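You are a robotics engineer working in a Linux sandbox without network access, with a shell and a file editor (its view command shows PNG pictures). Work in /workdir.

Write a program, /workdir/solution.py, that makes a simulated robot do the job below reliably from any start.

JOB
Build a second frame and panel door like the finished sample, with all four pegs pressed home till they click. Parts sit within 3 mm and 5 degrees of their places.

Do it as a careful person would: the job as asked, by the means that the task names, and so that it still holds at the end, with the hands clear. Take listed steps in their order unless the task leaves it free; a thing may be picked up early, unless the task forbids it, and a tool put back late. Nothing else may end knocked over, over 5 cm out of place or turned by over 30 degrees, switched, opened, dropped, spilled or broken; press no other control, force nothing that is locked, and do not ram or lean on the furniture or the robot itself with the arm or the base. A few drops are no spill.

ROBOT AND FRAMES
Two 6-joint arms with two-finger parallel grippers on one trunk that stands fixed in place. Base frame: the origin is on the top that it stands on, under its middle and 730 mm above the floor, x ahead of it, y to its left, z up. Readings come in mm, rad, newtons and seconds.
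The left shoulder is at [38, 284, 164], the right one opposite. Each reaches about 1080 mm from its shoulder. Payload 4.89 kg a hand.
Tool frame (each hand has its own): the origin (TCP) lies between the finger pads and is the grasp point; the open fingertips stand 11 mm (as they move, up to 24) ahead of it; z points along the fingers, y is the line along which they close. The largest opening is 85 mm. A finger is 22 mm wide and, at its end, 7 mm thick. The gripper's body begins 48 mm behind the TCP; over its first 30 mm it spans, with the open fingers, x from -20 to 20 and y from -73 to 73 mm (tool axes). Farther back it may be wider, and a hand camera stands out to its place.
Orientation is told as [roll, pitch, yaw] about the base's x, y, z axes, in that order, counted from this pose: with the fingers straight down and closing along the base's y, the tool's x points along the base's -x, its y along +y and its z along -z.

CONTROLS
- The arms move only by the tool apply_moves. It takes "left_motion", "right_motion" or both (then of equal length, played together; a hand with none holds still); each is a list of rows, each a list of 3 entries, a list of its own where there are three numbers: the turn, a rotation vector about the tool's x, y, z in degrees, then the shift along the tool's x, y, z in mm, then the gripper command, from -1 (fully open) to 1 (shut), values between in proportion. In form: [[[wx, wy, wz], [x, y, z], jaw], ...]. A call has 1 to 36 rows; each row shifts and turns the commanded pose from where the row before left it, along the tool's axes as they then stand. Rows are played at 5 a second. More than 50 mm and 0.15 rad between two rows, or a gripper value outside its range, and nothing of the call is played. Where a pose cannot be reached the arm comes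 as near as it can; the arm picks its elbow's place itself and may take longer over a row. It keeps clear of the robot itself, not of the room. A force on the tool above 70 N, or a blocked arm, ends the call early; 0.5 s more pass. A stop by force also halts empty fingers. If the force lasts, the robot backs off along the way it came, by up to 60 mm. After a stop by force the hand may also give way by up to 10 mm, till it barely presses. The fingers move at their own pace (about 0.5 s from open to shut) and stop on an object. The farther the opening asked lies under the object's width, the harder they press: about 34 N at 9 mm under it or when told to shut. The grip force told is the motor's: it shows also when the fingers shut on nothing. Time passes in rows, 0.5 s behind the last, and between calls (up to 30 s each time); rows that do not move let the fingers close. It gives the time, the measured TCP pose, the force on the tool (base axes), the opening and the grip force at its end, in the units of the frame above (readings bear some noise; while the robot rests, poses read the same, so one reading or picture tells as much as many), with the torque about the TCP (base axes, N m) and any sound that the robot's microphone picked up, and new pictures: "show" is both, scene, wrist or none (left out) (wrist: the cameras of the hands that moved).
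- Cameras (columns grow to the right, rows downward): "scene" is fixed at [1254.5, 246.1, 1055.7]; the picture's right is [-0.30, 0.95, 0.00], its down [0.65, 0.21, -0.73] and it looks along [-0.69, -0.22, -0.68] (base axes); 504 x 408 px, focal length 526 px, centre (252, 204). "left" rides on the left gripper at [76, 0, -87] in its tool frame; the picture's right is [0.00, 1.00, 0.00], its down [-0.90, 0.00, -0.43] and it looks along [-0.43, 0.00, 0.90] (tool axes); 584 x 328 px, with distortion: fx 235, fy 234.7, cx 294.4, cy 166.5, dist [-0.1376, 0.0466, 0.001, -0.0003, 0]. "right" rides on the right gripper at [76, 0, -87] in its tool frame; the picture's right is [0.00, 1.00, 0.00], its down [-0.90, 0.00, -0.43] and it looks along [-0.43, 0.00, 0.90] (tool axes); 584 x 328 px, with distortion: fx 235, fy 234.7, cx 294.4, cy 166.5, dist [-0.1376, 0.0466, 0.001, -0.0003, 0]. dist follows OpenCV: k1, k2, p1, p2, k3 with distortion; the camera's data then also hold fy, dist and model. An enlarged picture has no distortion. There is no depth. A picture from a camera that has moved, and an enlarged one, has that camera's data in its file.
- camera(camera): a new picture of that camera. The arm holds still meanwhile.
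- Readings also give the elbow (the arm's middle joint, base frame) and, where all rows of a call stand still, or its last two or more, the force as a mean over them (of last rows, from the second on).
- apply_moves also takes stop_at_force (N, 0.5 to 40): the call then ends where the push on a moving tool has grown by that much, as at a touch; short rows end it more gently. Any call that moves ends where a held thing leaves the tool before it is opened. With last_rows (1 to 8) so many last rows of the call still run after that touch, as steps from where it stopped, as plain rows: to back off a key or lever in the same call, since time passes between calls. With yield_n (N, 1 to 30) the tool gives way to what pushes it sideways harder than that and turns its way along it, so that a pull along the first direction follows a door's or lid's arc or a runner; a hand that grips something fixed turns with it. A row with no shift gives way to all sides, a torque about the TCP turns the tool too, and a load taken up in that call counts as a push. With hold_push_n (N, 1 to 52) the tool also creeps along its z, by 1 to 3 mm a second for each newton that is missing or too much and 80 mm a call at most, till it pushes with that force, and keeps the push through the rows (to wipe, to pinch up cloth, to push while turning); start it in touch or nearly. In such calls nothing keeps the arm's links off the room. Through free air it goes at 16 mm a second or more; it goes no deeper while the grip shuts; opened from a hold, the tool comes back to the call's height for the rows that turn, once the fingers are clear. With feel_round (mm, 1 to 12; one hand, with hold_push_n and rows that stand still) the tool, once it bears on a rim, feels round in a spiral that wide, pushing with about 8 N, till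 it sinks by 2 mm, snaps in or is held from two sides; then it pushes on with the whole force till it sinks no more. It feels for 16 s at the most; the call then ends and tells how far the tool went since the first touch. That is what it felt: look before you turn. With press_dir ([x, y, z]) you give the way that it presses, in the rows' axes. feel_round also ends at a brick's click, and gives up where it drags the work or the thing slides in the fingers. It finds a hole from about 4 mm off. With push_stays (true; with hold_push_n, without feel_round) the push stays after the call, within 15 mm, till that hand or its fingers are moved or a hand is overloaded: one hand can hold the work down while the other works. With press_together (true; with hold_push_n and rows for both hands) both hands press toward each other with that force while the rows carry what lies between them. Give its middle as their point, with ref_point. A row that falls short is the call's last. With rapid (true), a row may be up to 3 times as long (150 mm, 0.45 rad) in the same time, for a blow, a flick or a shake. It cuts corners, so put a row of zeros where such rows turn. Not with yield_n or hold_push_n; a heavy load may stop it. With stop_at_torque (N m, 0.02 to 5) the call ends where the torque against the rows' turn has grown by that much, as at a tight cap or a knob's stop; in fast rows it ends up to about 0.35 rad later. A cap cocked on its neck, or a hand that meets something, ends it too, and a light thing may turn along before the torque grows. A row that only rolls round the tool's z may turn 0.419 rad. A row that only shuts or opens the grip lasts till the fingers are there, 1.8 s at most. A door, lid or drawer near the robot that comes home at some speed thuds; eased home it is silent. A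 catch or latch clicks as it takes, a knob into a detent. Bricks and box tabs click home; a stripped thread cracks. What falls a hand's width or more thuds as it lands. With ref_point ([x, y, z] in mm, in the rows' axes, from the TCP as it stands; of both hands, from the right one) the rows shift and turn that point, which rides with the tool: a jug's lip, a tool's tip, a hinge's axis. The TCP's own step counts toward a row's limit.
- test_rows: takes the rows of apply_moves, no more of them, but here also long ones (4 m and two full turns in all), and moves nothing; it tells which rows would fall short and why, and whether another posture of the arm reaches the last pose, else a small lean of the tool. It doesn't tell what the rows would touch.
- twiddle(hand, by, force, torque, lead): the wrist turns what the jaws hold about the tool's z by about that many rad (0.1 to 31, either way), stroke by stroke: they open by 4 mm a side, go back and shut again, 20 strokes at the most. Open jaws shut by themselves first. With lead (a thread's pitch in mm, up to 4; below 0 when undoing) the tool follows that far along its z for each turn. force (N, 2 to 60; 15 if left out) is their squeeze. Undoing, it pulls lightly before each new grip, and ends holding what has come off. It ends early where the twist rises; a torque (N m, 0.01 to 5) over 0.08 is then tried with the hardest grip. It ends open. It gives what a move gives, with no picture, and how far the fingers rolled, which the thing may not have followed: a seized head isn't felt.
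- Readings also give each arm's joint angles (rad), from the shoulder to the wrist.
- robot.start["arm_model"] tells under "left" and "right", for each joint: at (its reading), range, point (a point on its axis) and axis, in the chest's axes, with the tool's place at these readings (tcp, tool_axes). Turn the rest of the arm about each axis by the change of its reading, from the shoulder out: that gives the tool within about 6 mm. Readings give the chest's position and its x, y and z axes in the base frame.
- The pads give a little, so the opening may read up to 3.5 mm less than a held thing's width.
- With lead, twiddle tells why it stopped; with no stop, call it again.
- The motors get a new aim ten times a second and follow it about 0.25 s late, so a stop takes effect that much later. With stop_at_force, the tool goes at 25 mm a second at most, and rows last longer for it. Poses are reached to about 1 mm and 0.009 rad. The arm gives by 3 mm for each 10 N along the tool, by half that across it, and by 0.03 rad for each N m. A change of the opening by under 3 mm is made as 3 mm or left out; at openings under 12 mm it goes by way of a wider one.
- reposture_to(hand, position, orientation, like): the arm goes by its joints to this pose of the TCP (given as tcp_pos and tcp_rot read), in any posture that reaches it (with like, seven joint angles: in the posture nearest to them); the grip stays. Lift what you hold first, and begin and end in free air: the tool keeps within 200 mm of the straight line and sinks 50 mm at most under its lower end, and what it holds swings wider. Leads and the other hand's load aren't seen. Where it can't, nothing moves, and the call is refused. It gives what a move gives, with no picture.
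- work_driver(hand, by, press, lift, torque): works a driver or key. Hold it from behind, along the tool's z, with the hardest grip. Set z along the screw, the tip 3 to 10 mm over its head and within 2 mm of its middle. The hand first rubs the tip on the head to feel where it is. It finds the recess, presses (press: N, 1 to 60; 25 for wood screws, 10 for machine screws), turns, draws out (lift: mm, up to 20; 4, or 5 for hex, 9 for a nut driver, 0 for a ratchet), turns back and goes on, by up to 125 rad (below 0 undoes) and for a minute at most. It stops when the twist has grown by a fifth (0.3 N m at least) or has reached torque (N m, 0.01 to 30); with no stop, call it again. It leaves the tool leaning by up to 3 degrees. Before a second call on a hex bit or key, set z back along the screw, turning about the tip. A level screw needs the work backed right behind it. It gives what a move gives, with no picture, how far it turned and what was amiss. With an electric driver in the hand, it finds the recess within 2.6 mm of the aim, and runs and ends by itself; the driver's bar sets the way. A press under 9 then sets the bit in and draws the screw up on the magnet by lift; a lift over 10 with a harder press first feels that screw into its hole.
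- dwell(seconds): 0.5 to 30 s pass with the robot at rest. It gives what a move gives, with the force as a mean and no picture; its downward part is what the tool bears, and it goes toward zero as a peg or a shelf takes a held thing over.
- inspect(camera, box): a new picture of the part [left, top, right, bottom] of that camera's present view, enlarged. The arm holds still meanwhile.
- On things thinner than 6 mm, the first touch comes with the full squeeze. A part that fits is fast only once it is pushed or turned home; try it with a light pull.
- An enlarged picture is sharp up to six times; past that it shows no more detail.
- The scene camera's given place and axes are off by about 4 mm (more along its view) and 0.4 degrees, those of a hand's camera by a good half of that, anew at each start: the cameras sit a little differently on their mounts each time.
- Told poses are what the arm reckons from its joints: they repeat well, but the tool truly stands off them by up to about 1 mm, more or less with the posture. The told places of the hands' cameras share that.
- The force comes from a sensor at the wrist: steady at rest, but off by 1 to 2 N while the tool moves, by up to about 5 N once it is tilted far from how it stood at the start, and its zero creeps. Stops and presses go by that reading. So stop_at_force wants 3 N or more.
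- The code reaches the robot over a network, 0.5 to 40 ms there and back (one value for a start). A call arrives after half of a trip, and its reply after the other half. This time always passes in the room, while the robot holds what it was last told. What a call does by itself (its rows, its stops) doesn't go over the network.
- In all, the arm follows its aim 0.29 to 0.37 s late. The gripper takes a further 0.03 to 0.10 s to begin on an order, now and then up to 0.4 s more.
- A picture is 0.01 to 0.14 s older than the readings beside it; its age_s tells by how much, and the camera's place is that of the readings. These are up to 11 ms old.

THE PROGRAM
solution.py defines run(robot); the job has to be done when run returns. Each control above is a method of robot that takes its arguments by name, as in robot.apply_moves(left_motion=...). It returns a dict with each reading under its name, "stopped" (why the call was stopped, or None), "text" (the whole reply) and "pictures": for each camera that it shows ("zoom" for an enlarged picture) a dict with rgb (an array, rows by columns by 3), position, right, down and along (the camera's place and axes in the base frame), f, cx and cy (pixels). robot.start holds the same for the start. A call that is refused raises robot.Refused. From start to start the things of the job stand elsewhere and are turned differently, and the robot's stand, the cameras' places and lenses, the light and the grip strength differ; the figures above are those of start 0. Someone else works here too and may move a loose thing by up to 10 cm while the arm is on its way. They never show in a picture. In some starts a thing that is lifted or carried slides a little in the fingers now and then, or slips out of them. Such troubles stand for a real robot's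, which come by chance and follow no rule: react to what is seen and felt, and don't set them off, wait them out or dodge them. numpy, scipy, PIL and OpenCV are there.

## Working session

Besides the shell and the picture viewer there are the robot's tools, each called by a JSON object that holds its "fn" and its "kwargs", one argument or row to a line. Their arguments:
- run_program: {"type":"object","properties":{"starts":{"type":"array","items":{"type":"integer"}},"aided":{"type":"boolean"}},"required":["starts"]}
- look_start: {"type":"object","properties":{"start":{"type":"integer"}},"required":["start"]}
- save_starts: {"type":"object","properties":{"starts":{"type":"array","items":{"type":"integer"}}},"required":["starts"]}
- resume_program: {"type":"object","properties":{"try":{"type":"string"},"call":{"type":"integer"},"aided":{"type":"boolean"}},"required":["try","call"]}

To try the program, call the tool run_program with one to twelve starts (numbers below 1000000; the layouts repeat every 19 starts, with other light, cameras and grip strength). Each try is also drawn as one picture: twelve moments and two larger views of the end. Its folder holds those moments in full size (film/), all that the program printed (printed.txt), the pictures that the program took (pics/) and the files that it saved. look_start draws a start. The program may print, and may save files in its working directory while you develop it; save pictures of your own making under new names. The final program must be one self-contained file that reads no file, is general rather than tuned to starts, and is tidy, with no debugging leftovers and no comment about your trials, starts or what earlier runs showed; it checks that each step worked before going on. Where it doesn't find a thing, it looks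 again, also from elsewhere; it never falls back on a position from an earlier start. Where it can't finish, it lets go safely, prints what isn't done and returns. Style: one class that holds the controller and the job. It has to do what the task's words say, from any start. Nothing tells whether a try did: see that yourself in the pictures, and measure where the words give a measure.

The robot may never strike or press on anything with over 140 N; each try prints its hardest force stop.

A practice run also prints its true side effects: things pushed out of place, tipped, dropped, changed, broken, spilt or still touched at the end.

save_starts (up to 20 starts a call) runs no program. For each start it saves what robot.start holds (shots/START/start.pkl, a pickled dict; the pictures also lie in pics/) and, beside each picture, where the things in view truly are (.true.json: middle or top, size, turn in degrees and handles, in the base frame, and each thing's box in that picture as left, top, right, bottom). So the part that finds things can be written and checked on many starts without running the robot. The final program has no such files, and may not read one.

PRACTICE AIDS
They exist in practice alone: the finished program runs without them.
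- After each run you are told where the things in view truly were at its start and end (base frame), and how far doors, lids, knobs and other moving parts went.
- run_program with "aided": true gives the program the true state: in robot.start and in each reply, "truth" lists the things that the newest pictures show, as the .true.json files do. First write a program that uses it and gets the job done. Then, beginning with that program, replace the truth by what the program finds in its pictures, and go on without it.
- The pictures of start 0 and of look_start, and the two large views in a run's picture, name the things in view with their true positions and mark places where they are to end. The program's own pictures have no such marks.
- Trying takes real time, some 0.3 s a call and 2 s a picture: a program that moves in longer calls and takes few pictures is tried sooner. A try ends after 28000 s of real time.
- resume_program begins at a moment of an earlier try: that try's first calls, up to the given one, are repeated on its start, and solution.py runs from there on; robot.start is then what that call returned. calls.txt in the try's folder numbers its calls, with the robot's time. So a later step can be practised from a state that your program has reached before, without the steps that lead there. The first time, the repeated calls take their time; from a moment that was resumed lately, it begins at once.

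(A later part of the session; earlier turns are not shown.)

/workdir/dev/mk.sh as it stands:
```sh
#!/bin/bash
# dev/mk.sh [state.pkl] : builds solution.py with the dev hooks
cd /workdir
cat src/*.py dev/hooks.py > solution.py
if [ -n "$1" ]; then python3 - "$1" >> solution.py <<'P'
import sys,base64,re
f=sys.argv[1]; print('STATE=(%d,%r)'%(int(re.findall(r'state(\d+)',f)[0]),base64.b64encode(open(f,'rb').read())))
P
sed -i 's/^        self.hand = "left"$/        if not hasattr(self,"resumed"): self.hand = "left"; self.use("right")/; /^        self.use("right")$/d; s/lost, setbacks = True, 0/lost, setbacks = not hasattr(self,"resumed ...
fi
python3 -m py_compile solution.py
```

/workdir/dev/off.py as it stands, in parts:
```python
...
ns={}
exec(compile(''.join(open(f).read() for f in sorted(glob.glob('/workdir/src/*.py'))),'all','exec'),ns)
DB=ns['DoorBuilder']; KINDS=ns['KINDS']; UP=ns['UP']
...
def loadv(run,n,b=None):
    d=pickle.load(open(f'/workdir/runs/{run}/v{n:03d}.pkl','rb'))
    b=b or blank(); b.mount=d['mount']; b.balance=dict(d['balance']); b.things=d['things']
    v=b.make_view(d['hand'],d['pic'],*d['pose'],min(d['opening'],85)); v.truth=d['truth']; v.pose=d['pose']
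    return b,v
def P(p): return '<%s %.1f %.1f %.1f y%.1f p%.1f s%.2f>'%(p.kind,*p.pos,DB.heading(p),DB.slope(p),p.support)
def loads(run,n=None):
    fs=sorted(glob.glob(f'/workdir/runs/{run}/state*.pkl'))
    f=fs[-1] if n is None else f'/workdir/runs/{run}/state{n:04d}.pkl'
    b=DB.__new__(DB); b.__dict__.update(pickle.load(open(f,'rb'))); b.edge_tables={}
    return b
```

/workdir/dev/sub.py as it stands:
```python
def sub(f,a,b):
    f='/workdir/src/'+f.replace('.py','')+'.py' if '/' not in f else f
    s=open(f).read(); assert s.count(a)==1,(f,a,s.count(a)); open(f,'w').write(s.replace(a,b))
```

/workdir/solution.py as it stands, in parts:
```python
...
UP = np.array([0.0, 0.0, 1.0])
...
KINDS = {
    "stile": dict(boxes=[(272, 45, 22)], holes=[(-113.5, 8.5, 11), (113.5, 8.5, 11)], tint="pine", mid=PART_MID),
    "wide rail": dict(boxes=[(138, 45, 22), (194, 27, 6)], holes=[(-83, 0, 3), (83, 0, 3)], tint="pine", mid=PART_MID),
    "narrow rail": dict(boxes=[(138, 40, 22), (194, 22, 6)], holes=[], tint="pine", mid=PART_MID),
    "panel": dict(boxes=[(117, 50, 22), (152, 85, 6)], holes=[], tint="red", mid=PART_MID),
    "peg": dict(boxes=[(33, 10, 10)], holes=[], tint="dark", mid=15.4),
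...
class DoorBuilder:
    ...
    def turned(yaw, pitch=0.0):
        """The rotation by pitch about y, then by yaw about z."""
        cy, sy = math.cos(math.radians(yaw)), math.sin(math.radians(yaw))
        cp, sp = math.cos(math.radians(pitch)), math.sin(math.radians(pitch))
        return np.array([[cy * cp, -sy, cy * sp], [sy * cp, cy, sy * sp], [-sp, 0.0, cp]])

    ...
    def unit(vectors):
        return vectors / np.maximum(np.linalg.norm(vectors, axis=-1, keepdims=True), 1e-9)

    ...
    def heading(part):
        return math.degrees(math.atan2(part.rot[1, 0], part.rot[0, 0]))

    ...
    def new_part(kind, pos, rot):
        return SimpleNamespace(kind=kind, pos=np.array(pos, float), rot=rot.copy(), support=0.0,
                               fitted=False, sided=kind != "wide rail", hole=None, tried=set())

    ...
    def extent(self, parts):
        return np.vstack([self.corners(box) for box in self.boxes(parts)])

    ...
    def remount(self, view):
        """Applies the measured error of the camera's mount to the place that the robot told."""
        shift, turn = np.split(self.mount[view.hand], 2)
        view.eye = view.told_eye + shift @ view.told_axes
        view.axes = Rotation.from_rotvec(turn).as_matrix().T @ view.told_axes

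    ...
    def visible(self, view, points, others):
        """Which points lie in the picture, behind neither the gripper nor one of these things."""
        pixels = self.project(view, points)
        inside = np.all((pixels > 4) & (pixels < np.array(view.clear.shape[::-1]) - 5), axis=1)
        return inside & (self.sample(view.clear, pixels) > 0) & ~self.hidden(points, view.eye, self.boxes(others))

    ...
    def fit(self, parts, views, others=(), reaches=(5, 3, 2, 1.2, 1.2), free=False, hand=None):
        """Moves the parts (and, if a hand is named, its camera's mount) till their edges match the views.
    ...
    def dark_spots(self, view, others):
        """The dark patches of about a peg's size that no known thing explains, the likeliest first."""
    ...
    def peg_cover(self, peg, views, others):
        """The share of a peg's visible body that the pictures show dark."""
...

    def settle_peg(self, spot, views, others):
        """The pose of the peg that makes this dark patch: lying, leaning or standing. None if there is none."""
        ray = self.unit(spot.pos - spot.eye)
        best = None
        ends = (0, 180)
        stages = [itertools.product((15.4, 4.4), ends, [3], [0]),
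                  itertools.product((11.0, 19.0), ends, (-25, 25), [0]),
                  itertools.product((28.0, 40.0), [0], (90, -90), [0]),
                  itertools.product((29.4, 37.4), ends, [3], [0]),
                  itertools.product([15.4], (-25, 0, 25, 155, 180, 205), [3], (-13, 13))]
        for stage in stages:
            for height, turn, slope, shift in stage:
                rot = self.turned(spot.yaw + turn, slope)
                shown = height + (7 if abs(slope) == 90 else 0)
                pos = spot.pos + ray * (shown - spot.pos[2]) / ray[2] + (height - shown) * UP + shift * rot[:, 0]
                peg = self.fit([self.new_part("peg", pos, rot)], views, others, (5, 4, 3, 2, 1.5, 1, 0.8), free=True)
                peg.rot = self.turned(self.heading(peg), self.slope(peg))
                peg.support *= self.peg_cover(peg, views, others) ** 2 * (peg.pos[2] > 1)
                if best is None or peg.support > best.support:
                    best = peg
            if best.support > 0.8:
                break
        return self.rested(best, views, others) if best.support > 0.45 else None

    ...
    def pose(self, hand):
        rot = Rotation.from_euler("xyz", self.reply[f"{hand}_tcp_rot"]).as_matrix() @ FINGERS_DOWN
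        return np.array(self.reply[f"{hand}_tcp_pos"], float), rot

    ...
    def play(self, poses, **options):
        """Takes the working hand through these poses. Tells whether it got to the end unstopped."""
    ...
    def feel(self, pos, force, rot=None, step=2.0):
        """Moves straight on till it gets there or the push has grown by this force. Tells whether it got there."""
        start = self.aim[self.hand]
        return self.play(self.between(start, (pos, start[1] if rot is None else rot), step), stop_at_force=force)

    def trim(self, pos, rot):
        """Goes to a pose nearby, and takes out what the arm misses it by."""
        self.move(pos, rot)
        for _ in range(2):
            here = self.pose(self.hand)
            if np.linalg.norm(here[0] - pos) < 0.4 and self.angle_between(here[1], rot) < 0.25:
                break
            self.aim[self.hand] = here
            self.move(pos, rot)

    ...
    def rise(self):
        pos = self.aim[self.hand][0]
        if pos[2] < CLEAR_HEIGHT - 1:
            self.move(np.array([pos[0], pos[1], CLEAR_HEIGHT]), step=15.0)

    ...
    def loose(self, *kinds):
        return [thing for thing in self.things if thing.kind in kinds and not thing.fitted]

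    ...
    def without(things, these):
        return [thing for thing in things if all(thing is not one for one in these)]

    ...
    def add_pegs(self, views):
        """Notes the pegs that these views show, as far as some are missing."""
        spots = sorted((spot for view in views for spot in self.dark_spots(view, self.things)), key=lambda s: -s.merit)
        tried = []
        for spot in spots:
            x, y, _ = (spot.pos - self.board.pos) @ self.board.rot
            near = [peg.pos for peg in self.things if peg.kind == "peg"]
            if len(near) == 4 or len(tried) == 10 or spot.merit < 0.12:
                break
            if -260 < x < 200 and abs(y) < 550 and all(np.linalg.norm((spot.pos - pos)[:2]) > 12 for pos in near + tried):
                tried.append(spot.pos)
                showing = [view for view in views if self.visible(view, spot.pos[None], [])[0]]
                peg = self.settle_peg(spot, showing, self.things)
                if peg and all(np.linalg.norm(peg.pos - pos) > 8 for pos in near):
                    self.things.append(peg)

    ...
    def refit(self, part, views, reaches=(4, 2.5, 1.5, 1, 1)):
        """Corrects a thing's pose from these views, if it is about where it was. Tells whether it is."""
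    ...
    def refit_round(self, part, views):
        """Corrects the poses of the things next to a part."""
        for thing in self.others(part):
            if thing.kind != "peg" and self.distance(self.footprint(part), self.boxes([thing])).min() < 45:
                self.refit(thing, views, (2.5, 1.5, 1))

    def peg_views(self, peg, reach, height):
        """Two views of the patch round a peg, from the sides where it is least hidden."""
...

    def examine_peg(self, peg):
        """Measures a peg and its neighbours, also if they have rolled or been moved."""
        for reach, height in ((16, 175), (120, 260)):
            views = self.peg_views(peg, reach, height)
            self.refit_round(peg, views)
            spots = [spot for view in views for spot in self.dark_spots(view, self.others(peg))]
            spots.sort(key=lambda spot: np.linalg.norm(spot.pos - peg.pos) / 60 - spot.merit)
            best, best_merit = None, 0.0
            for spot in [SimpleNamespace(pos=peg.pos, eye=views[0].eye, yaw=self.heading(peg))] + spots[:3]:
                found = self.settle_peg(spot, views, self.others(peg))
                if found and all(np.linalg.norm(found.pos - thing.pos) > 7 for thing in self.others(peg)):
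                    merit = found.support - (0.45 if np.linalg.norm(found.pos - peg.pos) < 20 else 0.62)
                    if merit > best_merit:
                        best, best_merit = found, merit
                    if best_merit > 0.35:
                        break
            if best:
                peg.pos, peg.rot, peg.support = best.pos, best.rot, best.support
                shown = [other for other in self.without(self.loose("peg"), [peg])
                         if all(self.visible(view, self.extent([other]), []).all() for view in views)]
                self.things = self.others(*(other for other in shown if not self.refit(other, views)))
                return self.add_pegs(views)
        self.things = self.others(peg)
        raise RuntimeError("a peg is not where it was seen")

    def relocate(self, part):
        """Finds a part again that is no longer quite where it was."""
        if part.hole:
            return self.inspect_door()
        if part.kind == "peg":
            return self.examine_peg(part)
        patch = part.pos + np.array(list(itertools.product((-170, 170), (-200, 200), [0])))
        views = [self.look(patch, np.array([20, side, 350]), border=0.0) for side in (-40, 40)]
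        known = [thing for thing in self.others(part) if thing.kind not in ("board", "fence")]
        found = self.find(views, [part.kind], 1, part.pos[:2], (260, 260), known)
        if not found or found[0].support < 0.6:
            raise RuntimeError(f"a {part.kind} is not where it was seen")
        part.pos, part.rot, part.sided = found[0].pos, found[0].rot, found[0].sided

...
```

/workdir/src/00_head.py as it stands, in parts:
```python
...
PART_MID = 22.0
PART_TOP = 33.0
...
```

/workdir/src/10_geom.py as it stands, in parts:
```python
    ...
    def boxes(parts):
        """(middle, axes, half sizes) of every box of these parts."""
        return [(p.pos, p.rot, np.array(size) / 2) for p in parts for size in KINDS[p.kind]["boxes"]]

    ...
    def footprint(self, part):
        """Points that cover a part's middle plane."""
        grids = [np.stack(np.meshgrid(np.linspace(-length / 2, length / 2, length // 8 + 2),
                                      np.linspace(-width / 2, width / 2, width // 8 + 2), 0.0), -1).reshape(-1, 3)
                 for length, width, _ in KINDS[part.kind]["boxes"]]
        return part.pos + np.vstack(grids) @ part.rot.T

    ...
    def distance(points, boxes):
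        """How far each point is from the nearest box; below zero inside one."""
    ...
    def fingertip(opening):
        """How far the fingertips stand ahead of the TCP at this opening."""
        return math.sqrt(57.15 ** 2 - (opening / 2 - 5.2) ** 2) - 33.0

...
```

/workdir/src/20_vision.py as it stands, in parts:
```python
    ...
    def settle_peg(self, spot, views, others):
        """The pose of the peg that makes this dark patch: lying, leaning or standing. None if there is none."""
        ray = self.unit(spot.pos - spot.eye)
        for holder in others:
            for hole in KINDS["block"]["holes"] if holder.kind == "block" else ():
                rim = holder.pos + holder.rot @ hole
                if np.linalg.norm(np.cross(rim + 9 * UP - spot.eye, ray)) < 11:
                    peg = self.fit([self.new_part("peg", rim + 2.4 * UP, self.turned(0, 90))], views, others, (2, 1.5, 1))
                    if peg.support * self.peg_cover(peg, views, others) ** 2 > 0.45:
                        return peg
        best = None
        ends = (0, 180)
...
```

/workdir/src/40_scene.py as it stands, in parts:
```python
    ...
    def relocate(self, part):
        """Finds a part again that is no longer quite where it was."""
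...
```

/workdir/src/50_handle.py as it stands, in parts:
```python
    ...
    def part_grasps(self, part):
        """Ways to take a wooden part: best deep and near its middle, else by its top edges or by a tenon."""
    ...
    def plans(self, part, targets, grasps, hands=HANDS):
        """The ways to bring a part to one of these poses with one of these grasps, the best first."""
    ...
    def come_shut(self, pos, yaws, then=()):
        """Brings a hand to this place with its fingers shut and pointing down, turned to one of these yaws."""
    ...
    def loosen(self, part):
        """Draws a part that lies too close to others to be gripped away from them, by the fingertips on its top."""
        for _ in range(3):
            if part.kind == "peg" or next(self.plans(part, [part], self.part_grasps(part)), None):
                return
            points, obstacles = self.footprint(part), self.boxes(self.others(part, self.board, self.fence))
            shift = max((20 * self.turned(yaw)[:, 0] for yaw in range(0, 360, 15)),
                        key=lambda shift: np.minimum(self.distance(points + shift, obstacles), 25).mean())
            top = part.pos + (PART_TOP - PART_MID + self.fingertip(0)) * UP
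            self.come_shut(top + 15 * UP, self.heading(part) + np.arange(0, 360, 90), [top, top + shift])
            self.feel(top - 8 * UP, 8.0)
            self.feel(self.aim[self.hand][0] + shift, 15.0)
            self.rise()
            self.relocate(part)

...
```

View /workdir/dev/m.png

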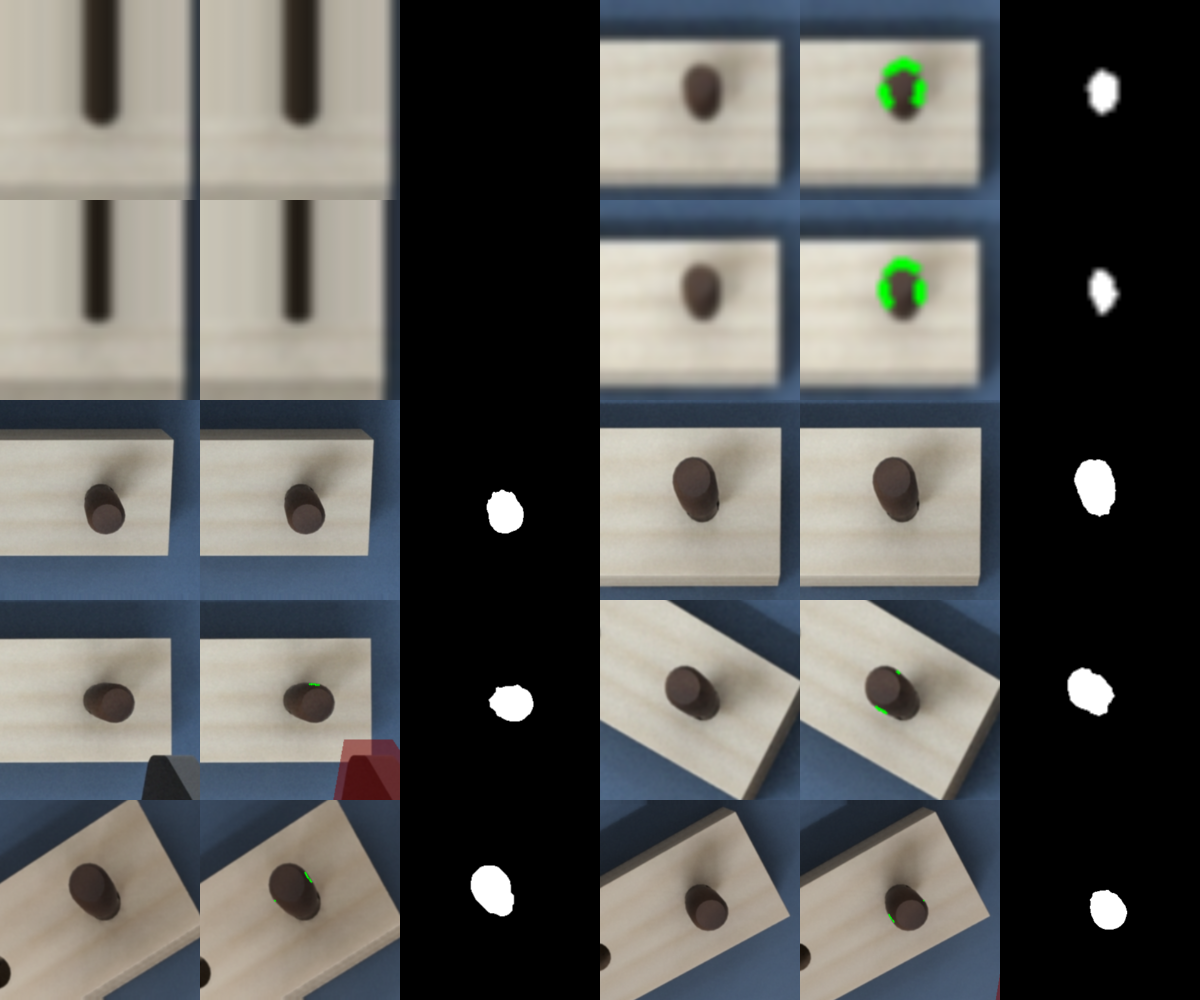

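```bash
cd /workdir && cat >> dev/sub.py <<'E'
def between(f,a,b,new):
    f='/workdir/src/'+f+'.py'; s=open(f).read(); i=s.index(a); j=s.index(b,i) if b else len(s); open(f,'w').write(s[:i]+new+s[j:])
E
cat > /tmp/e.py <<'E'
import sys; sys.path.insert(0,'/workdir/dev')
from sub import *
between('20_vision','        for holder in others:','        best = None\n','')
sub('20_vision','''    def settle_peg(self''','''    def stored_pegs(self, views, others):
        """The pegs that stand in the holes of the block, as far as slanting views show them."""
        found = []
        for block, hole in itertools.product((thing for thing in others if thing.kind == "block"), KINDS["block"]["holes"]):
            peg = self.new_part("peg", block.pos + block.rot @ hole + 2.4 * UP, self.turned(0, 90))
            showing = [view for view in views if self.visible(view, peg.pos[None] + 16 * UP, others)[0]
                       and self.unit(view.eye - peg.pos)[2] < 0.975]
            if showing and self.peg_cover(peg, showing, others) > 0.75:
                found.append(self.fit([peg], showing, others, (2, 1.5, 1)))
        return [peg for peg in found if peg.support > 0.6]

    def settle_peg(self''')
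sub('40_scene','''        spots = sorted((spot for view in views for spot''','''        wanted = 4 - sum(thing.kind == "peg" for thing in self.things)
        self.things += self.stored_pegs(views, self.things)[:wanted]
        spots = sorted((spot for view in views for spot''')
between('40_scene','    def examine_peg','    def relocate','''    def match_peg(self, peg, views):
        """The peg in these views that is likeliest to be this one; or None."""
        others = self.others(peg)
        for stored in self.stored_pegs(views, others):
            if np.linalg.norm(stored.pos - peg.pos) < 15:
                return stored
        spots = [spot for view in views for spot in self.dark_spots(view, others)]
        spots.sort(key=lambda spot: np.linalg.norm(spot.pos - peg.pos) / 60 - spot.merit)
        best, best_merit = None, 0.0
        for spot in [SimpleNamespace(pos=peg.pos, eye=views[0].eye, yaw=self.heading(peg))] + spots[:3]:
            found = self.settle_peg(spot, views, others)
            if found and all(np.linalg.norm(found.pos - thing.pos) > 7 for thing in others):
                merit = found.support - (0.45 if np.linalg.norm(found.pos - peg.pos) < 20 else 0.62)
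                if merit > best_merit:
                    best, best_merit = found, merit
            if best_merit > 0.35:
                break
        return best

    def examine_peg(self, peg):
        """Measures a peg and its neighbours, also if they have rolled or been moved."""
        for reach, height in ((16, 175), (120, 260)):
            views = self.peg_views(peg, reach, height)
            self.refit_round(peg, views)
            found = self.match_peg(peg, views)
            if found:
                peg.pos, peg.rot, peg.support = found.pos, found.rot, found.support
                shown = [other for other in self.without(self.loose("peg"), [peg])
                         if all(self.visible(view, self.extent([other]), []).all() for view in views)]
                self.things = self.others(*(other for other in shown if not self.refit(other, views)))
                return self.add_pegs(views)
        self.things = self.others(peg)
        raise RuntimeError("a peg is not where it was seen")

''')
E
python3 /tmp/e.py && cat > /tmp/b.py <<'E'
import sys,os; sys.path.insert(0,'dev')
from off import *
for run in sorted(os.path.basename(r) for r in glob.glob('runs/030_*')+glob.glob('runs/026_*')):
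    b=loads(run,int(sorted(glob.glob(f'runs/{run}/state*'))[0][-8:-4]))
    views=[]
    for n in (1,2,3,4,11,12,13,14):
        bb,v=loadv(run,n); bb.mount=b.mount; bb.remount(v); views.append(v)
    known=[t for t in b.things if t.kind not in('peg',)]
    blk=[t for t in known if t.kind=='block'][0]
    cov=[]
    for h in KINDS['block']['holes']:
        peg=b.new_part('peg',blk.pos+blk.rot@h+2.4*UP,b.turned(0,90))
        sh=[v for v in views if b.visible(v,peg.pos[None]+16*UP,known)[0] and b.unit(v.eye-peg.pos)[2]<0.975]
        cov.append((len(sh),round(float(b.peg_cover(peg,sh,known)),2) if sh else None))
    print(run,[P(p) for p in b.stored_pegs(views,known)],cov)
E
python3 /tmp/b.py
cat > dev/exp8.py <<'E'

def _main(b):
    rail=[t for t in b.things if t.kind=='wide rail' and t.pos[1]>0][0]
    real=b.plans; n=[0]
    def fake(*a,**k):
        n[0]+=1
        return iter(()) if n[0]<=2 else real(*a,**k)
    b.plans=fake
    b.loosen(rail)
E
dev/mk.sh runs/030_start6/state0042.pkl; cat dev/exp8.py >> solution.py
```

```text
026_start1 ['<peg 231.9 -118.7 31.4 y-140.2 p90.0 s1.00>'] [(3, 0.9), (3, 0.0), (3, 0.0), (2, 0.0)]
026_start13 [] [(3, 0.0), (3, 0.0), (2, 0.0), (2, 0.0)]
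026_start15 [] [(2, 0.0), (3, 0.01), (3, 0.0), (3, 0.0)]
026_start3 [] [(2, 0.0), (2, 0.0), (2, 0.0), (2, 0.0)]
026_start4 [] [(2, 0.01), (2, 0.0), (2, 0.0), (2, 0.0)]
026_start9 [] [(3, 0.0), (3, 0.0), (3, 0.0), (2, 0.0)]
030_start1 ['<peg 231.7 -118.6 31.4 y-135.4 p90.0 s1.00>'] [(3, 0.91), (3, 0.0), (3, 0.0), (2, 0.0)]
030_start15 [] [(2, 0.0), (3, 0.0), (3, 0.0), (3, 0.0)]
030_start2 [] [(3, 0.0), (3, 0.0), (3, 0.0), (2, 0.0)]
030_start4 [] [(2, 0.0), (2, 0.0), (2, 0.0), (2, 0.0)]
030_start6 [] [(3, 0.0), (3, 0.0), (3, 0.0), (2, 0.0)]
030_start9 [] [(3, 0.0), (3, 0.0), (3, 0.0), (2, 0.0)]
```

{"fn": "resume_program", "kwargs": {
  "try": "030_start6",
  "call": 42,
  "aided": true
}}

```text
start 6: the program ran to its end; ended at 115 s after 19 calls; force stops 0; side effects: none; picture: runs/032_start6/film.png
truly, at the start (base frame, mm): door stile middle [348.0, 498.0, 22.0], turned -90.0 degrees; narrow door rail middle [402.0, -172.0, 22.0], turned 90.0 degrees; wide door rail middle [480.0, -172.0, 22.0], turned 90.0 degrees; wide door rail middle [420.0, 44.0, 22.0], turned 2.0 degrees; raised panel middle [434.0, 353.0, 22.0], turned 110.0 degrees; raised panel middle [269.0, 286.0, 22.0], turned 106.0 degrees; door stile middle [348.0, -18.0, 22.0], turned 90.0 degrees; panel door parts board middle [360.0, 0.0, 8.0], turned 90.0 degrees; peg block middle [232.0, -172.0, 20.0], turned 90.0 degrees
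truly, at the end (base frame, mm): door stile middle [348.0, 498.0, 22.0], turned -90.0 degrees; narrow door rail middle [402.0, -172.0, 22.0], turned 90.0 degrees; wide door rail middle [480.0, -172.0, 22.0], turned 90.0 degrees; wide door rail middle [420.0, 44.0, 22.0], turned 2.0 degrees; raised panel middle [434.0, 353.0, 22.0], turned 110.0 degrees; raised panel middle [269.0, 286.0, 22.0], turned 106.0 degrees; dark peg middle [191.0, -6.0, 15.0], turned -93.0 degrees; dark peg middle [197.0, -124.0, 15.0], turned 171.0 degrees; dark peg middle [180.0, -243.0, 12.0], turned -152.0 degrees; dark peg middle [160.0, -275.0, 5.0], turned 88.0 degrees; door stile middle [348.0, -18.0, 22.0], turned 90.0 degrees; panel door parts board middle [360.0, 0.0, 8.0], turned 90.0 degrees; peg block middle [232.0, -172.0, 20.0], turned 90.0 degrees
real 102 s, calls 61, pics 4
```

```bash
cd /workdir && cut -c1-170 runs/032_start6/log.txt
```

```text
  46    73  feel [420.1 43.5 48.9] 8 STOP [1.4 -0.4 7.8] F [0.2 -0.6 0.7]
  47    77  feel [435.6 57.2 56.7] 15 ok [0.6 0.5 0.1] F [-0.2 -0.7 -0.1]
  48    79    relocate <wide rail 420.1 43.5 22.0 y2.0 s0.93>
  50    85      snap 1 left eye [440.4 5.5 377.5] f314
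  52    86      snap 2 left eye [440.3 85.6 377.1] f314
  52    87  relocated <wide rail 420.3 44.0 22.0 y1.9 s0.93> d[0.3 0.0 0.0] y2
  55    92  feel [420.3 44.0 48.9] 8 STOP [0.4 0.7 7.7] F [0.5 0.0 0.5]
  56    95  feel [434.8 58.8 56.6] 15 ok [-0.0 0.2 0.2] F [-0.7 -0.3 0.3]
  57    97    relocate <wide rail 420.3 44.0 22.0 y1.9 s0.93>
  59    99      snap 3 left eye [440.9 4.5 377.0] f313
  61   101      snap 4 left eye [440.8 83.7 376.3] f312
  61   101  relocated <wide rail 420.5 44.1 22.0 y1.9 s0.93> d[0.5 0.1 0.0] y2
```

```bash
cd /workdir && cat > /tmp/e.py <<'E'
import sys; sys.path.insert(0,'/workdir/dev')
from sub import *
sub('50_handle','''            self.feel(top - 8 * UP, 8.0)
            self.feel(self.aim[self.hand][0] + shift, 15.0)
            self.rise()
''','''            self.feel(top - 4 * UP, 4.0)
            self.press(8.0, shift)
''')
sub('30_arm','''    def trim(self''','''    def press(self, force, shift=(0, 0, 0)):
        """Presses down with this force while moving by this shift, then lifts the hand. Gives how low it got."""
        pos, rot = start = self.aim[self.hand]
        self.play([start] * 5 + self.between(start, (pos + shift, rot), 2.5), hold_push_n=force)
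        pos, rot = self.aim[self.hand] = self.pose(self.hand)
        self.play(self.between((pos, rot), (pos + 20 * UP, rot), 7.0))
        self.aim[self.hand] = self.pose(self.hand)
        return pos[2]

    def trim(self''')
sub('50_handle','''            self.press(8.0, shift)
''','''            self.press(8.0, shift)
            self.rise()
''')
E
python3 /tmp/e.py; dev/mk.sh runs/030_start6/state0042.pkl; cat dev/exp8.py >> solution.py
```

```text
(no output)
```

{"fn": "resume_program", "kwargs": {
  "try": "030_start6",
  "call": 42,
  "aided": true
}}

```text
start 6: the program ran to its end; ended at 118 s after 21 calls; force stops 0; side effects: none; picture: runs/033_start6/film.png
truly, at the start (base frame, mm): door stile middle [348.0, 498.0, 22.0], turned -90.0 degrees; narrow door rail middle [402.0, -172.0, 22.0], turned 90.0 degrees; wide door rail middle [480.0, -172.0, 22.0], turned 90.0 degrees; wide door rail middle [420.0, 44.0, 22.0], turned 2.0 degrees; raised panel middle [434.0, 353.0, 22.0], turned 110.0 degrees; raised panel middle [269.0, 286.0, 22.0], turned 106.0 degrees; door stile middle [348.0, -18.0, 22.0], turned 90.0 degrees; panel door parts board middle [360.0, 0.0, 8.0], turned 90.0 degrees; peg block middle [232.0, -172.0, 20.0], turned 90.0 degrees
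truly, at the end (base frame, mm): door stile middle [348.0, 498.0, 22.0], turned -90.0 degrees; narrow door rail middle [402.0, -172.0, 22.0], turned 90.0 degrees; wide door rail middle [480.0, -172.0, 22.0], turned 90.0 degrees; wide door rail middle [453.0, 56.0, 22.0], turned 2.0 degrees; raised panel middle [434.0, 353.0, 22.0], turned 110.0 degrees; raised panel middle [269.0, 286.0, 22.0], turned 106.0 degrees; dark peg middle [191.0, -6.0, 15.0], turned -93.0 degrees; dark peg middle [197.0, -124.0, 15.0], turned 171.0 degrees; dark peg middle [180.0, -243.0, 12.0], turned -152.0 degrees; dark peg middle [160.0, -275.0, 5.0], turned 88.0 degrees; door stile middle [348.0, -18.0, 22.0], turned 90.0 degrees; panel door parts board middle [360.0, 0.0, 8.0], turned 90.0 degrees; peg block middle [232.0, -172.0, 20.0], turned 90.0 degrees
real 40 s, calls 63, pics 4
```

```bash
cd /workdir && cut -c1-170 runs/033_start6/log.txt
```

```text
  46     6  feel [420.1 43.5 52.9] 4 STOP [1.4 -0.5 3.7] F [0.0 -0.5 0.7]
  47    11    robot: [] 8.0 56.6
  49    14    relocate <wide rail 420.1 43.5 22.0 y2.0 s0.93>
  51    19      snap 1 left eye [441.2 2.5 376.5] f313
  53    21      snap 2 left eye [441.0 82.4 376.4] f312
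  53    21  relocated <wide rail 433.8 56.8 22.0 y1.8 s0.93> d[0.8 -0.2 0.0] y2
  56    27  feel [433.8 56.8 52.9] 4 STOP [0.0 -0.3 3.8] F [0.4 -0.2 0.6]
  57    32    robot: [] 8.0 56.6
  59    35    relocate <wide rail 433.8 56.8 22.0 y1.8 s0.93>
  61    38      snap 3 left eye [454.9 18.7 376.3] f313
  63    39      snap 4 left eye [454.7 98.4 376.7] f314
  63    40  relocated <wide rail 453.5 56.1 22.0 y1.9 s0.93> d[0.5 0.1 0.0] y2
```

```bash
cd /workdir && cat > /tmp/e.py <<'E'
import sys; sys.path.insert(0,'/workdir/dev')
from sub import *
between('30_arm','    def press(self','    def trim(self','''    def press(self, force, shift=(0, 0, 0)):
        """Presses down with this force while moving by this shift."""
        pos, rot = start = self.aim[self.hand]
        self.play([start] * 5 + self.between(start, (pos + shift, rot), 2.5), hold_push_n=force)

    def ease_off(self):
        """Lifts the hand off what it has pressed on. Gives the height that it had."""
        pos, rot = self.aim[self.hand] = self.pose(self.hand)
        self.play(self.between((pos, rot), (pos + 35 * UP, rot), 7.0))
        self.aim[self.hand] = self.pose(self.hand)
        self.rise()
        return pos[2]

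''')
between('50_handle','    def loosen','    def carry','''    def loosen(self, part):
        """Draws a part that lies too close to others to be gripped away from them, by the fingertips on its top."""
        def room(shift):
            gaps = self.distance(self.footprint(part) + shift, self.boxes(self.others(part, self.board, self.fence)))
            return min(gaps.min(), 20) + np.minimum(gaps, 25).mean() - abs(part.pos + shift - self.board.pos)[0] / 20

        for _ in range(3):
            if part.kind == "peg" or next(self.plans(part, [part], self.part_grasps(part)), None):
                return
            shift = max((20 * self.turned(yaw)[:, 0] for yaw in range(0, 360, 15)), key=room)
            top = part.pos + (PART_TOP - PART_MID + self.fingertip(0)) * UP
            self.come_shut(top + 15 * UP, self.heading(part) + np.arange(0, 360, 90), [top, top + shift])
            self.feel(top - 4 * UP, 4.0)
            self.press(8.0, shift)
            self.ease_off()
            self.relocate(part)

''')
between('60_job','''                self.play([self.aim[self.hand]] * 6''','''        peg.pos[2] = PART_TOP''','''                self.press(force)
        proud = self.ease_off() - rim[2]
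''')
E
python3 /tmp/e.py; dev/mk.sh
```

```text
(no output)
```

{"fn": "run_program", "kwargs": {
  "starts": [6,5,7,8,10,11,12,14,16,17,18,3],
  "aided": true
}}

```text
start 6: the program ran to its end; ended at 938 s after 630 calls; force stops 0; side effects: none; picture: runs/034_start6/film.png
truly, at the start (base frame, mm): door stile middle [348.0, 498.0, 22.0], turned -90.0 degrees; narrow door rail middle [402.0, -172.0, 22.0], turned 90.0 degrees; wide door rail middle [480.0, -172.0, 22.0], turned 90.0 degrees; wide door rail middle [420.0, 44.0, 22.0], turned 2.0 degrees; raised panel middle [434.0, 353.0, 22.0], turned 110.0 degrees; raised panel middle [269.0, 286.0, 22.0], turned 106.0 degrees; door stile middle [348.0, -18.0, 22.0], turned 90.0 degrees; panel door parts board middle [360.0, 0.0, 8.0], turned 90.0 degrees; peg block middle [232.0, -172.0, 20.0], turned 90.0 degrees
truly, at the end (base frame, mm): door stile middle [348.0, 165.0, 22.0], turned -90.0 degrees; narrow door rail middle [348.0, 73.0, 22.0], turned 90.0 degrees; wide door rail middle [462.0, 73.0, 22.0], turned 90.0 degrees; wide door rail middle [235.0, 73.0, 22.0], turned -90.0 degrees; raised panel middle [403.0, 74.0, 22.0], turned 90.0 degrees; raised panel middle [292.0, 74.0, 22.0], turned 90.0 degrees; dark peg middle [462.0, 157.0, 30.0], turned 162.0 degrees; door stile middle [349.0, -18.0, 22.0], turned 90.0 degrees
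real 1158 s, calls 630, pics 138

start 5: the program ran to its end; ended at 906 s after 915 calls; force stops 0; side effects: none; picture: runs/034_start5/film.png
truly, at the start (base frame, mm): door stile middle [348.0, 498.0, 22.0], turned -90.0 degrees; narrow door rail middle [402.0, -172.0, 22.0], turned 90.0 degrees; wide door rail middle [480.0, -172.0, 22.0], turned 90.0 degrees; wide door rail middle [433.0, 64.0, 22.0], turned -8.0 degrees; raised panel middle [459.0, 355.0, 22.0], turned -5.0 degrees; raised panel middle [187.0, 191.0, 22.0], turned 111.0 degrees; door stile middle [348.0, -18.0, 22.0], turned 90.0 degrees; panel door parts board middle [360.0, 0.0, 8.0], turned 90.0 degrees; peg block middle [232.0, -172.0, 20.0], turned 90.0 degrees
truly, at the end (base frame, mm): door stile middle [348.0, 165.0, 22.0], turned -90.0 degrees; narrow door rail middle [348.0, 73.0, 22.0], turned 90.0 degrees; wide door rail middle [235.0, 73.0, 22.0], turned -90.0 degrees; wide door rail middle [462.0, 73.0, 22.0], turned 90.0 degrees; raised panel middle [404.0, 73.0, 22.0], turned -90.0 degrees; raised panel middle [293.0, 74.0, 22.0], turned 90.0 degrees; dark peg middle [153.0, 56.0, 5.0], turned -13.0 degrees; dark peg middle [189.0, -208.0, 14.0], turned 97.0 degrees; dark peg middle [266.0, -193.0, 15.0], turned -7.0 degrees; dark peg middle [219.0, -73.0, 15.0], turned -177.0 degrees; door stile middle [348.0, -18.0, 22.0], turned 90.0 degrees
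Setback: there is no way to take a peg
Setback: there is no way to take a peg
Setback: there is no way to take a peg
Setback: there is no way to take a peg
Setback: there is no way to take a peg
Setback: there is no way to take a peg
Setback: there is no way to take a peg
Setback: there is no way to take a peg
Not done: 4 of the pegs
real 1327 s, calls 915, pics 163

start 7: the program ran to its end; ended at 980 s after 657 calls; force stops 0; side effects: none; picture: runs/034_start7/film.png
truly, at the start (base frame, mm): door stile middle [348.0, 398.0, 22.0], turned -90.0 degrees; narrow door rail middle [402.0, -272.0, 22.0], turned 90.0 degrees; wide door rail middle [534.0, -274.0, 22.0], turned -91.0 degrees; wide door rail middle [324.0, -272.0, 22.0], turned -90.0 degrees; raised panel middle [463.0, 175.0, 22.0], turned -90.0 degrees; raised panel middle [227.0, 202.0, 22.0], turned 11.0 degrees; door stile middle [348.0, -118.0, 22.0], turned 90.0 degrees; finished sample door middle [348.0, -508.0, 29.0], turned 90.0 degrees; panel door parts board middle [360.0, -100.0, 8.0], turned 90.0 degrees; peg block middle [232.0, -272.0, 20.0], turned 90.0 degrees; split spindle middle [236.0, 485.0, 82.0], turned 90.0 degrees; turned knob middle [225.0, 562.0, 193.0], turned 90.0 degrees
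truly, at the end (base frame, mm): door stile middle [350.0, 65.0, 22.0], turned -90.0 degrees; narrow door rail middle [350.0, -26.0, 22.0], turned 90.0 degrees; wide door rail middle [463.0, -26.0, 22.0], turned 90.0 degrees; wide door rail middle [236.0, -26.0, 22.0], turned -90.0 degrees; raised panel middle [405.0, -27.0, 22.0], turned -90.0 degrees; raised panel middle [294.0, -27.0, 22.0], turned 90.0 degrees; dark peg middle [463.0, -110.0, 30.0], turned -136.0 degrees; door stile middle [350.0, -118.0, 22.0], turned 90.0 degrees
real 1248 s, calls 657, pics 141

start 8: the program ran to its end; ended at 1399 s after 912 calls; force stops 0; side effects: none; picture: runs/034_start8/film.png
truly, at the start (base frame, mm): door stile middle [278.0, 513.0, 22.0], turned -91.0 degrees; narrow door rail middle [402.0, -172.0, 22.0], turned 90.0 degrees; wide door rail middle [468.0, -172.0, 22.0], turned 86.0 degrees; wide door rail middle [324.0, -172.0, 22.0], turned -90.0 degrees; raised panel middle [337.0, 349.0, 22.0], turned 121.0 degrees; raised panel middle [279.0, 147.0, 22.0], turned -50.0 degrees; dark peg middle [289.0, 38.0, 15.0], turned 180.0 degrees; door stile middle [348.0, -18.0, 22.0], turned 90.0 degrees; panel door parts board middle [360.0, 0.0, 8.0], turned 90.0 degrees; peg block middle [232.0, -172.0, 20.0], turned 90.0 degrees; split spindle middle [236.0, 585.0, 82.0], turned 90.0 degrees
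truly, at the end (base frame, mm): door stile middle [350.0, 165.0, 22.0], turned -90.0 degrees; narrow door rail middle [350.0, 73.0, 22.0], turned 90.0 degrees; wide door rail middle [464.0, 74.0, 22.0], turned 90.0 degrees; wide door rail middle [237.0, 73.0, 22.0], turned -90.0 degrees; raised panel middle [294.0, 74.0, 22.0], turned 90.0 degrees; raised panel middle [405.0, 74.0, 22.0], turned -90.0 degrees; dark peg middle [464.0, -9.0, 30.0], turned 23.0 degrees; door stile middle [351.0, -18.0, 22.0], turned 90.0 degrees
Setback: a move was stopped: stopped in row 5 (right hand): the held thing left the tool; the commanded pose is now the measured one
Setback: a move was stopped: stopped in row 5 (right hand): the held thing left the tool; the commanded pose is now the measured one
Setback: a move was stopped: stopped in row 5 (right hand): the held thing left the tool; the commanded pose is now the measured one
Setback: a move was stopped: stopped in row 9 (left hand): the held thing left the tool; the commanded pose is now the measured one
Setback: a peg has slid in the fingers
real 1650 s, calls 912, pics 209

start 10: the program ran to its end; ended at 1279 s after 1249 calls; force stops 0; side effects: none; picture: runs/034_start10/film.png
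truly, at the start (base frame, mm): door stile middle [426.0, 484.0, 22.0], turned 90.0 degrees; narrow door rail middle [402.0, -172.0, 22.0], turned 90.0 degrees; wide door rail middle [480.0, -172.0, 22.0], turned 90.0 degrees; wide door rail middle [324.0, -172.0, 22.0], turned -90.0 degrees; raised panel middle [378.0, 348.0, 22.0], turned -146.0 degrees; raised panel middle [289.0, 160.0, 22.0], turned -94.0 degrees; dark peg middle [275.0, -72.0, 15.0], turned -116.0 degrees; dark peg middle [219.0, -34.0, 15.0], turned 127.0 degrees; dark peg middle [287.0, 43.0, 15.0], turned 132.0 degrees; door stile middle [444.0, 107.0, 22.0], turned -155.0 degrees; panel door parts board middle [360.0, 0.0, 8.0], turned 90.0 degrees
truly, at the end (base frame, mm): door stile middle [356.0, 165.0, 22.0], turned -90.0 degrees; narrow door rail middle [357.0, 73.0, 22.0], turned 90.0 degrees; wide door rail middle [470.0, 73.0, 22.0], turned 90.0 degrees; wide door rail middle [243.0, 73.0, 22.0], turned -90.0 degrees; raised panel middle [412.0, 73.0, 22.0], turned -90.0 degrees; raised panel middle [301.0, 74.0, 22.0], turned -90.0 degrees; dark peg middle [275.0, -72.0, 15.0], turned -116.0 degrees; dark peg middle [196.0, -105.0, 15.0], turned 113.0 degrees; door stile middle [357.0, -18.0, 22.0], turned 90.0 degrees
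Setback: there is no way to take a peg
Setback: there is no way to take a peg
Setback: there is no way to take a peg
Setback: there is no way to take a peg
Setback: there is no way to take a peg
Setback: there is no way to take a peg
Setback: there is no way to take a peg
Setback: there is no way to take a peg
Not done: 2 of the pegs
real 1600 s, calls 1249, pics 211

start 11: the program ran to its end; ended at 1284 s after 747 calls; force stops 1, the hardest at 70 N; side effects: none; picture: runs/034_start11/film.png
truly, at the start (base frame, mm): door stile middle [348.0, 498.0, 22.0], turned -90.0 degrees; narrow door rail middle [402.0, -172.0, 22.0], turned 90.0 degrees; wide door rail middle [480.0, -172.0, 22.0], turned 90.0 degrees; wide door rail middle [324.0, -172.0, 22.0], turned -90.0 degrees; raised panel middle [491.0, 361.0, 22.0], turned 97.0 degrees; raised panel middle [223.0, 280.0, 22.0], turned 93.0 degrees; dark peg middle [255.0, -228.0, 15.0], turned 169.0 degrees; dark peg middle [194.0, -262.0, 15.0], turned -115.0 degrees; dark peg middle [270.0, -156.0, 15.0], turned -160.0 degrees; dark peg middle [150.0, -139.0, 5.0], turned 146.0 degrees; door stile middle [411.0, 113.0, 22.0], turned -127.0 degrees; panel door parts board middle [360.0, 0.0, 8.0], turned 90.0 degrees
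truly, at the end (base frame, mm): door stile middle [359.0, 165.0, 22.0], turned -90.0 degrees; narrow door rail middle [359.0, 73.0, 22.0], turned 90.0 degrees; wide door rail middle [246.0, 73.0, 22.0], turned -90.0 degrees; wide door rail middle [473.0, 73.0, 22.0], turned 90.0 degrees; raised panel middle [414.0, 73.0, 22.0], turned 90.0 degrees; raised panel middle [304.0, 73.0, 22.0], turned 90.0 degrees; dark peg middle [255.0, -228.0, 15.0], turned 169.0 degrees; dark peg middle [245.0, -10.0, 30.0], turned -103.0 degrees; dark peg middle [472.0, -10.0, 30.0], turned -169.0 degrees; door stile middle [359.0, -18.0, 22.0], turned 90.0 degrees
Setback: a peg cannot be moved aside
Setback: a peg cannot be moved aside
Setback: a peg cannot be moved aside
Setback: a peg cannot be moved aside
Setback: a peg cannot be moved aside
Setback: a peg cannot be moved aside
Setback: a peg cannot be moved aside
Setback: a peg cannot be moved aside
Not done: 1 of the pegs
real 1524 s, calls 747, pics 212

start 12: the program ran to its end; ended at 1176 s after 766 calls; force stops 0; side effects: none; picture: runs/034_start12/film.png
truly, at the start (base frame, mm): door stile middle [348.0, 498.0, 22.0], turned -90.0 degrees; narrow door rail middle [454.0, 63.0, 22.0], turned -170.0 degrees; wide door rail middle [416.0, -154.0, 22.0], turned -107.0 degrees; wide door rail middle [324.0, -172.0, 22.0], turned -90.0 degrees; raised panel middle [432.0, 362.0, 22.0], turned -147.0 degrees; raised panel middle [230.0, 271.0, 22.0], turned 13.0 degrees; dark peg middle [267.0, -147.0, 15.0], turned -8.0 degrees; door stile middle [348.0, -18.0, 22.0], turned 90.0 degrees; panel door parts board middle [360.0, 0.0, 8.0], turned 90.0 degrees; peg block middle [232.0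, -172.0, 20.0], turned 90.0 degrees; turned knob middle [225.0, 662.0, 193.0], turned 90.0 degrees; split spindle middle [236.0, 585.0, 82.0], turned 90.0 degrees
truly, at the end (base frame, mm): door stile middle [347.0, 165.0, 22.0], turned -90.0 degrees; narrow door rail middle [347.0, 73.0, 22.0], turned -90.0 degrees; wide door rail middle [461.0, 74.0, 22.0], turned 90.0 degrees; wide door rail middle [234.0, 73.0, 22.0], turned -90.0 degrees; raised panel middle [402.0, 74.0, 22.0], turned -90.0 degrees; raised panel middle [292.0, 74.0, 22.0], turned 90.0 degrees; dark peg middle [461.0, -9.0, 30.0], turned -143.0 degrees; door stile middle [348.0, -18.0, 22.0], turned 90.0 degrees
Setback: a move was stopped: stopped in row 5 (right hand): the held thing left the tool; the commanded pose is now the measured one
Setback: a move was stopped: stopped in row 11 (left hand): the held thing left the tool; the commanded pose is now the measured one
Setback: a move was stopped: stopped in row 5 (left hand): the held thing left the tool; the commanded pose is now the measured one
real 1453 s, calls 766, pics 174

start 14: the program ran to its end; ended at 966 s after 621 calls; force stops 0; side effects: none; picture: runs/034_start14/film.png
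truly, at the start (base frame, mm): door stile middle [348.0, 398.0, 22.0], turned -90.0 degrees; narrow door rail middle [460.0, -233.0, 22.0], turned -166.0 degrees; wide door rail middle [466.0, 25.0, 22.0], turned 177.0 degrees; wide door rail middle [324.0, -272.0, 22.0], turned -90.0 degrees; raised panel middle [412.0, 268.0, 22.0], turned 90.0 degrees; raised panel middle [195.0, 219.0, 22.0], turned -99.0 degrees; dark peg middle [270.0, -236.0, 15.0], turned -146.0 degrees; dark peg middle [261.0, -298.0, 15.0], turned 138.0 degrees; dark peg middle [219.0, -7.0, 15.0], turned -125.0 degrees; door stile middle [348.0, -118.0, 22.0], turned 90.0 degrees; panel door parts board middle [360.0, -100.0, 8.0], turned 90.0 degrees; split spindle middle [236.0, 485.0, 82.0], turned 90.0 degrees; turned knob middle [225.0, 562.0, 193.0], turned 90.0 degrees; peg block middle [232.0, -272.0, 20.0], turned 90.0 degrees
truly, at the end (base frame, mm): door stile middle [348.0, 65.0, 22.0], turned -90.0 degrees; narrow door rail middle [348.0, -27.0, 22.0], turned -90.0 degrees; wide door rail middle [461.0, -27.0, 22.0], turned 90.0 degrees; wide door rail middle [234.0, -26.0, 22.0], turned -90.0 degrees; raised panel middle [403.0, -26.0, 22.0], turned 90.0 degrees; raised panel middle [292.0, -27.0, 22.0], turned -90.0 degrees; dark peg middle [235.0, 57.0, 30.0], turned -91.0 degrees; door stile middle [348.0, -118.0, 22.0], turned 90.0 degrees
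real 1226 s, calls 621, pics 124

start 16: the program ran to its end; ended at 926 s after 638 calls; force stops 0; side effects: none; picture: runs/034_start16/film.png
truly, at the start (base frame, mm): door stile middle [348.0, 498.0, 22.0], turned -90.0 degrees; narrow door rail middle [464.0, -151.0, 22.0], turned 113.0 degrees; wide door rail middle [377.0, 122.0, 22.0], turned 24.0 degrees; wide door rail middle [324.0, -172.0, 22.0], turned -90.0 degrees; raised panel middle [494.0, 345.0, 22.0], turned -97.0 degrees; raised panel middle [278.0, 307.0, 22.0], turned -109.0 degrees; dark peg middle [281.0, -93.0, 15.0], turned 106.0 degrees; dark peg middle [235.0, 93.0, 15.0], turned 143.0 degrees; door stile middle [348.0, -18.0, 22.0], turned 90.0 degrees; panel door parts board middle [360.0, 0.0, 8.0], turned 90.0 degrees; split spindle middle [236.0, 585.0, 82.0], turned 90.0 degrees; turned knob middle [225.0, 662.0, 193.0], turned 90.0 degrees; peg block middle [232.0, -172.0, 20.0], turned 90.0 degrees; split spindle middle [184.0, 585.0, 82.0], turned -170.0 degrees
truly, at the end (base frame, mm): door stile middle [347.0, 165.0, 22.0], turned -90.0 degrees; narrow door rail middle [347.0, 73.0, 22.0], turned 90.0 degrees; wide door rail middle [461.0, 73.0, 22.0], turned 90.0 degrees; wide door rail middle [234.0, 73.0, 22.0], turned -90.0 degrees; raised panel middle [403.0, 74.0, 22.0], turned -90.0 degrees; raised panel middle [292.0, 74.0, 22.0], turned -90.0 degrees; dark peg middle [461.0, 156.0, 30.0], turned -166.0 degrees; door stile middle [348.0, -18.0, 22.0], turned 90.0 degrees
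real 1170 s, calls 638, pics 144

start 17: the program ran to its end; ended at 1156 s after 763 calls; force stops 0; side effects: none; picture: runs/034_start17/film.png
truly, at the start (base frame, mm): door stile middle [348.0, 498.0, 22.0], turned -90.0 degrees; narrow door rail middle [402.0, -172.0, 22.0], turned 90.0 degrees; wide door rail middle [480.0, -172.0, 22.0], turned 90.0 degrees; wide door rail middle [355.0, 159.0, 22.0], turned -166.0 degrees; raised panel middle [480.0, 341.0, 22.0], turned 142.0 degrees; raised panel middle [197.0, 311.0, 22.0], turned -123.0 degrees; dark peg middle [254.0, -267.0, 15.0], turned 170.0 degrees; door stile middle [391.0, 42.0, 22.0], turned 91.0 degrees; turned knob middle [225.0, 662.0, 193.0], turned 90.0 degrees; split spindle middle [236.0, 585.0, 82.0], turned 90.0 degrees; panel door parts board middle [360.0, 0.0, 8.0], turned 90.0 degrees; split spindle middle [184.0, 585.0, 82.0], turned -170.0 degrees; spindle middle [225.0, 710.0, 96.0], turned 90.0 degrees
truly, at the end (base frame, mm): door stile middle [363.0, 165.0, 22.0], turned -90.0 degrees; narrow door rail middle [363.0, 73.0, 22.0], turned 90.0 degrees; wide door rail middle [250.0, 73.0, 22.0], turned -90.0 degrees; wide door rail middle [477.0, 73.0, 22.0], turned 90.0 degrees; raised panel middle [419.0, 74.0, 22.0], turned 90.0 degrees; raised panel middle [308.0, 74.0, 22.0], turned -90.0 degrees; dark peg middle [477.0, 156.0, 30.0], turned 167.0 degrees; door stile middle [363.0, -18.0, 22.0], turned 90.0 degrees
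Setback: a move was stopped: stopped in row 14 (left hand): the held thing left the tool; the commanded pose is now the measured one
Setback: a move was stopped: stopped in row 6 (left hand): the held thing left the tool; the commanded pose is now the measured one
Setback: a peg cannot be moved aside
real 1435 s, calls 763, pics 182

start 18: the program ran to its end; ended at 980 s after 673 calls; force stops 0; side effects: none; picture: runs/034_start18/film.png
truly, at the start (base frame, mm): door stile middle [348.0, 498.0, 22.0], turned -90.0 degrees; narrow door rail middle [402.0, -172.0, 22.0], turned 90.0 degrees; wide door rail middle [531.0, -174.0, 22.0], turned 96.0 degrees; wide door rail middle [324.0, -172.0, 22.0], turned -90.0 degrees; raised panel middle [473.0, 366.0, 22.0], turned -123.0 degrees; raised panel middle [193.0, 273.0, 22.0], turned -155.0 degrees; door stile middle [377.0, 103.0, 22.0], turned -166.0 degrees; panel door parts board middle [360.0, 0.0, 8.0], turned 90.0 degrees; turned knob middle [225.0, 662.0, 193.0], turned 90.0 degrees; split spindle middle [236.0, 585.0, 82.0], turned 90.0 degrees; peg block middle [232.0, -172.0, 20.0], turned 90.0 degrees
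truly, at the end (base frame, mm): door stile middle [358.0, 166.0, 22.0], turned -90.0 degrees; narrow door rail middle [358.0, 74.0, 22.0], turned 90.0 degrees; wide door rail middle [472.0, 75.0, 22.0], turned 90.0 degrees; wide door rail middle [245.0, 74.0, 22.0], turned -90.0 degrees; raised panel middle [414.0, 74.0, 22.0], turned -90.0 degrees; raised panel middle [303.0, 74.0, 22.0], turned -90.0 degrees; dark peg middle [472.0, -8.0, 30.0], turned -138.0 degrees; door stile middle [359.0, -17.0, 22.0], turned 90.0 degrees
real 1221 s, calls 673, pics 154

start 3: the program ran to its end; ended at 988 s after 669 calls; force stops 0; side effects: none; picture: runs/034_start3/film.png
truly, at the start (base frame, mm): door stile middle [348.0, 398.0, 22.0], turned -90.0 degrees; narrow door rail middle [395.0, -237.0, 22.0], turned -87.0 degrees; wide door rail middle [461.0, -241.0, 22.0], turned 89.0 degrees; wide door rail middle [324.0, -272.0, 22.0], turned -90.0 degrees; raised panel middle [412.0, 268.0, 22.0], turned 90.0 degrees; raised panel middle [211.0, 203.0, 22.0], turned 125.0 degrees; dark peg middle [204.0, -320.0, 15.0], turned -166.0 degrees; dark peg middle [266.0, 3.0, 15.0], turned -81.0 degrees; dark peg middle [163.0, -258.0, 5.0], turned 17.0 degrees; door stile middle [457.0, 49.0, 22.0], turned 143.0 degrees; finished sample door middle [348.0, -508.0, 29.0], turned 90.0 degrees
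truly, at the end (base frame, mm): door stile middle [360.0, 67.0, 22.0], turned -90.0 degrees; narrow door rail middle [361.0, -26.0, 22.0], turned -90.0 degrees; wide door rail middle [474.0, -25.0, 22.0], turned 90.0 degrees; wide door rail middle [247.0, -25.0, 22.0], turned -90.0 degrees; raised panel middle [416.0, -26.0, 22.0], turned 90.0 degrees; raised panel middle [305.0, -26.0, 22.0], turned 90.0 degrees; dark peg middle [247.0, 58.0, 30.0], turned -135.0 degrees; door stile middle [362.0, -117.0, 22.0], turned 90.0 degrees
real 1246 s, calls 669, pics 153
```

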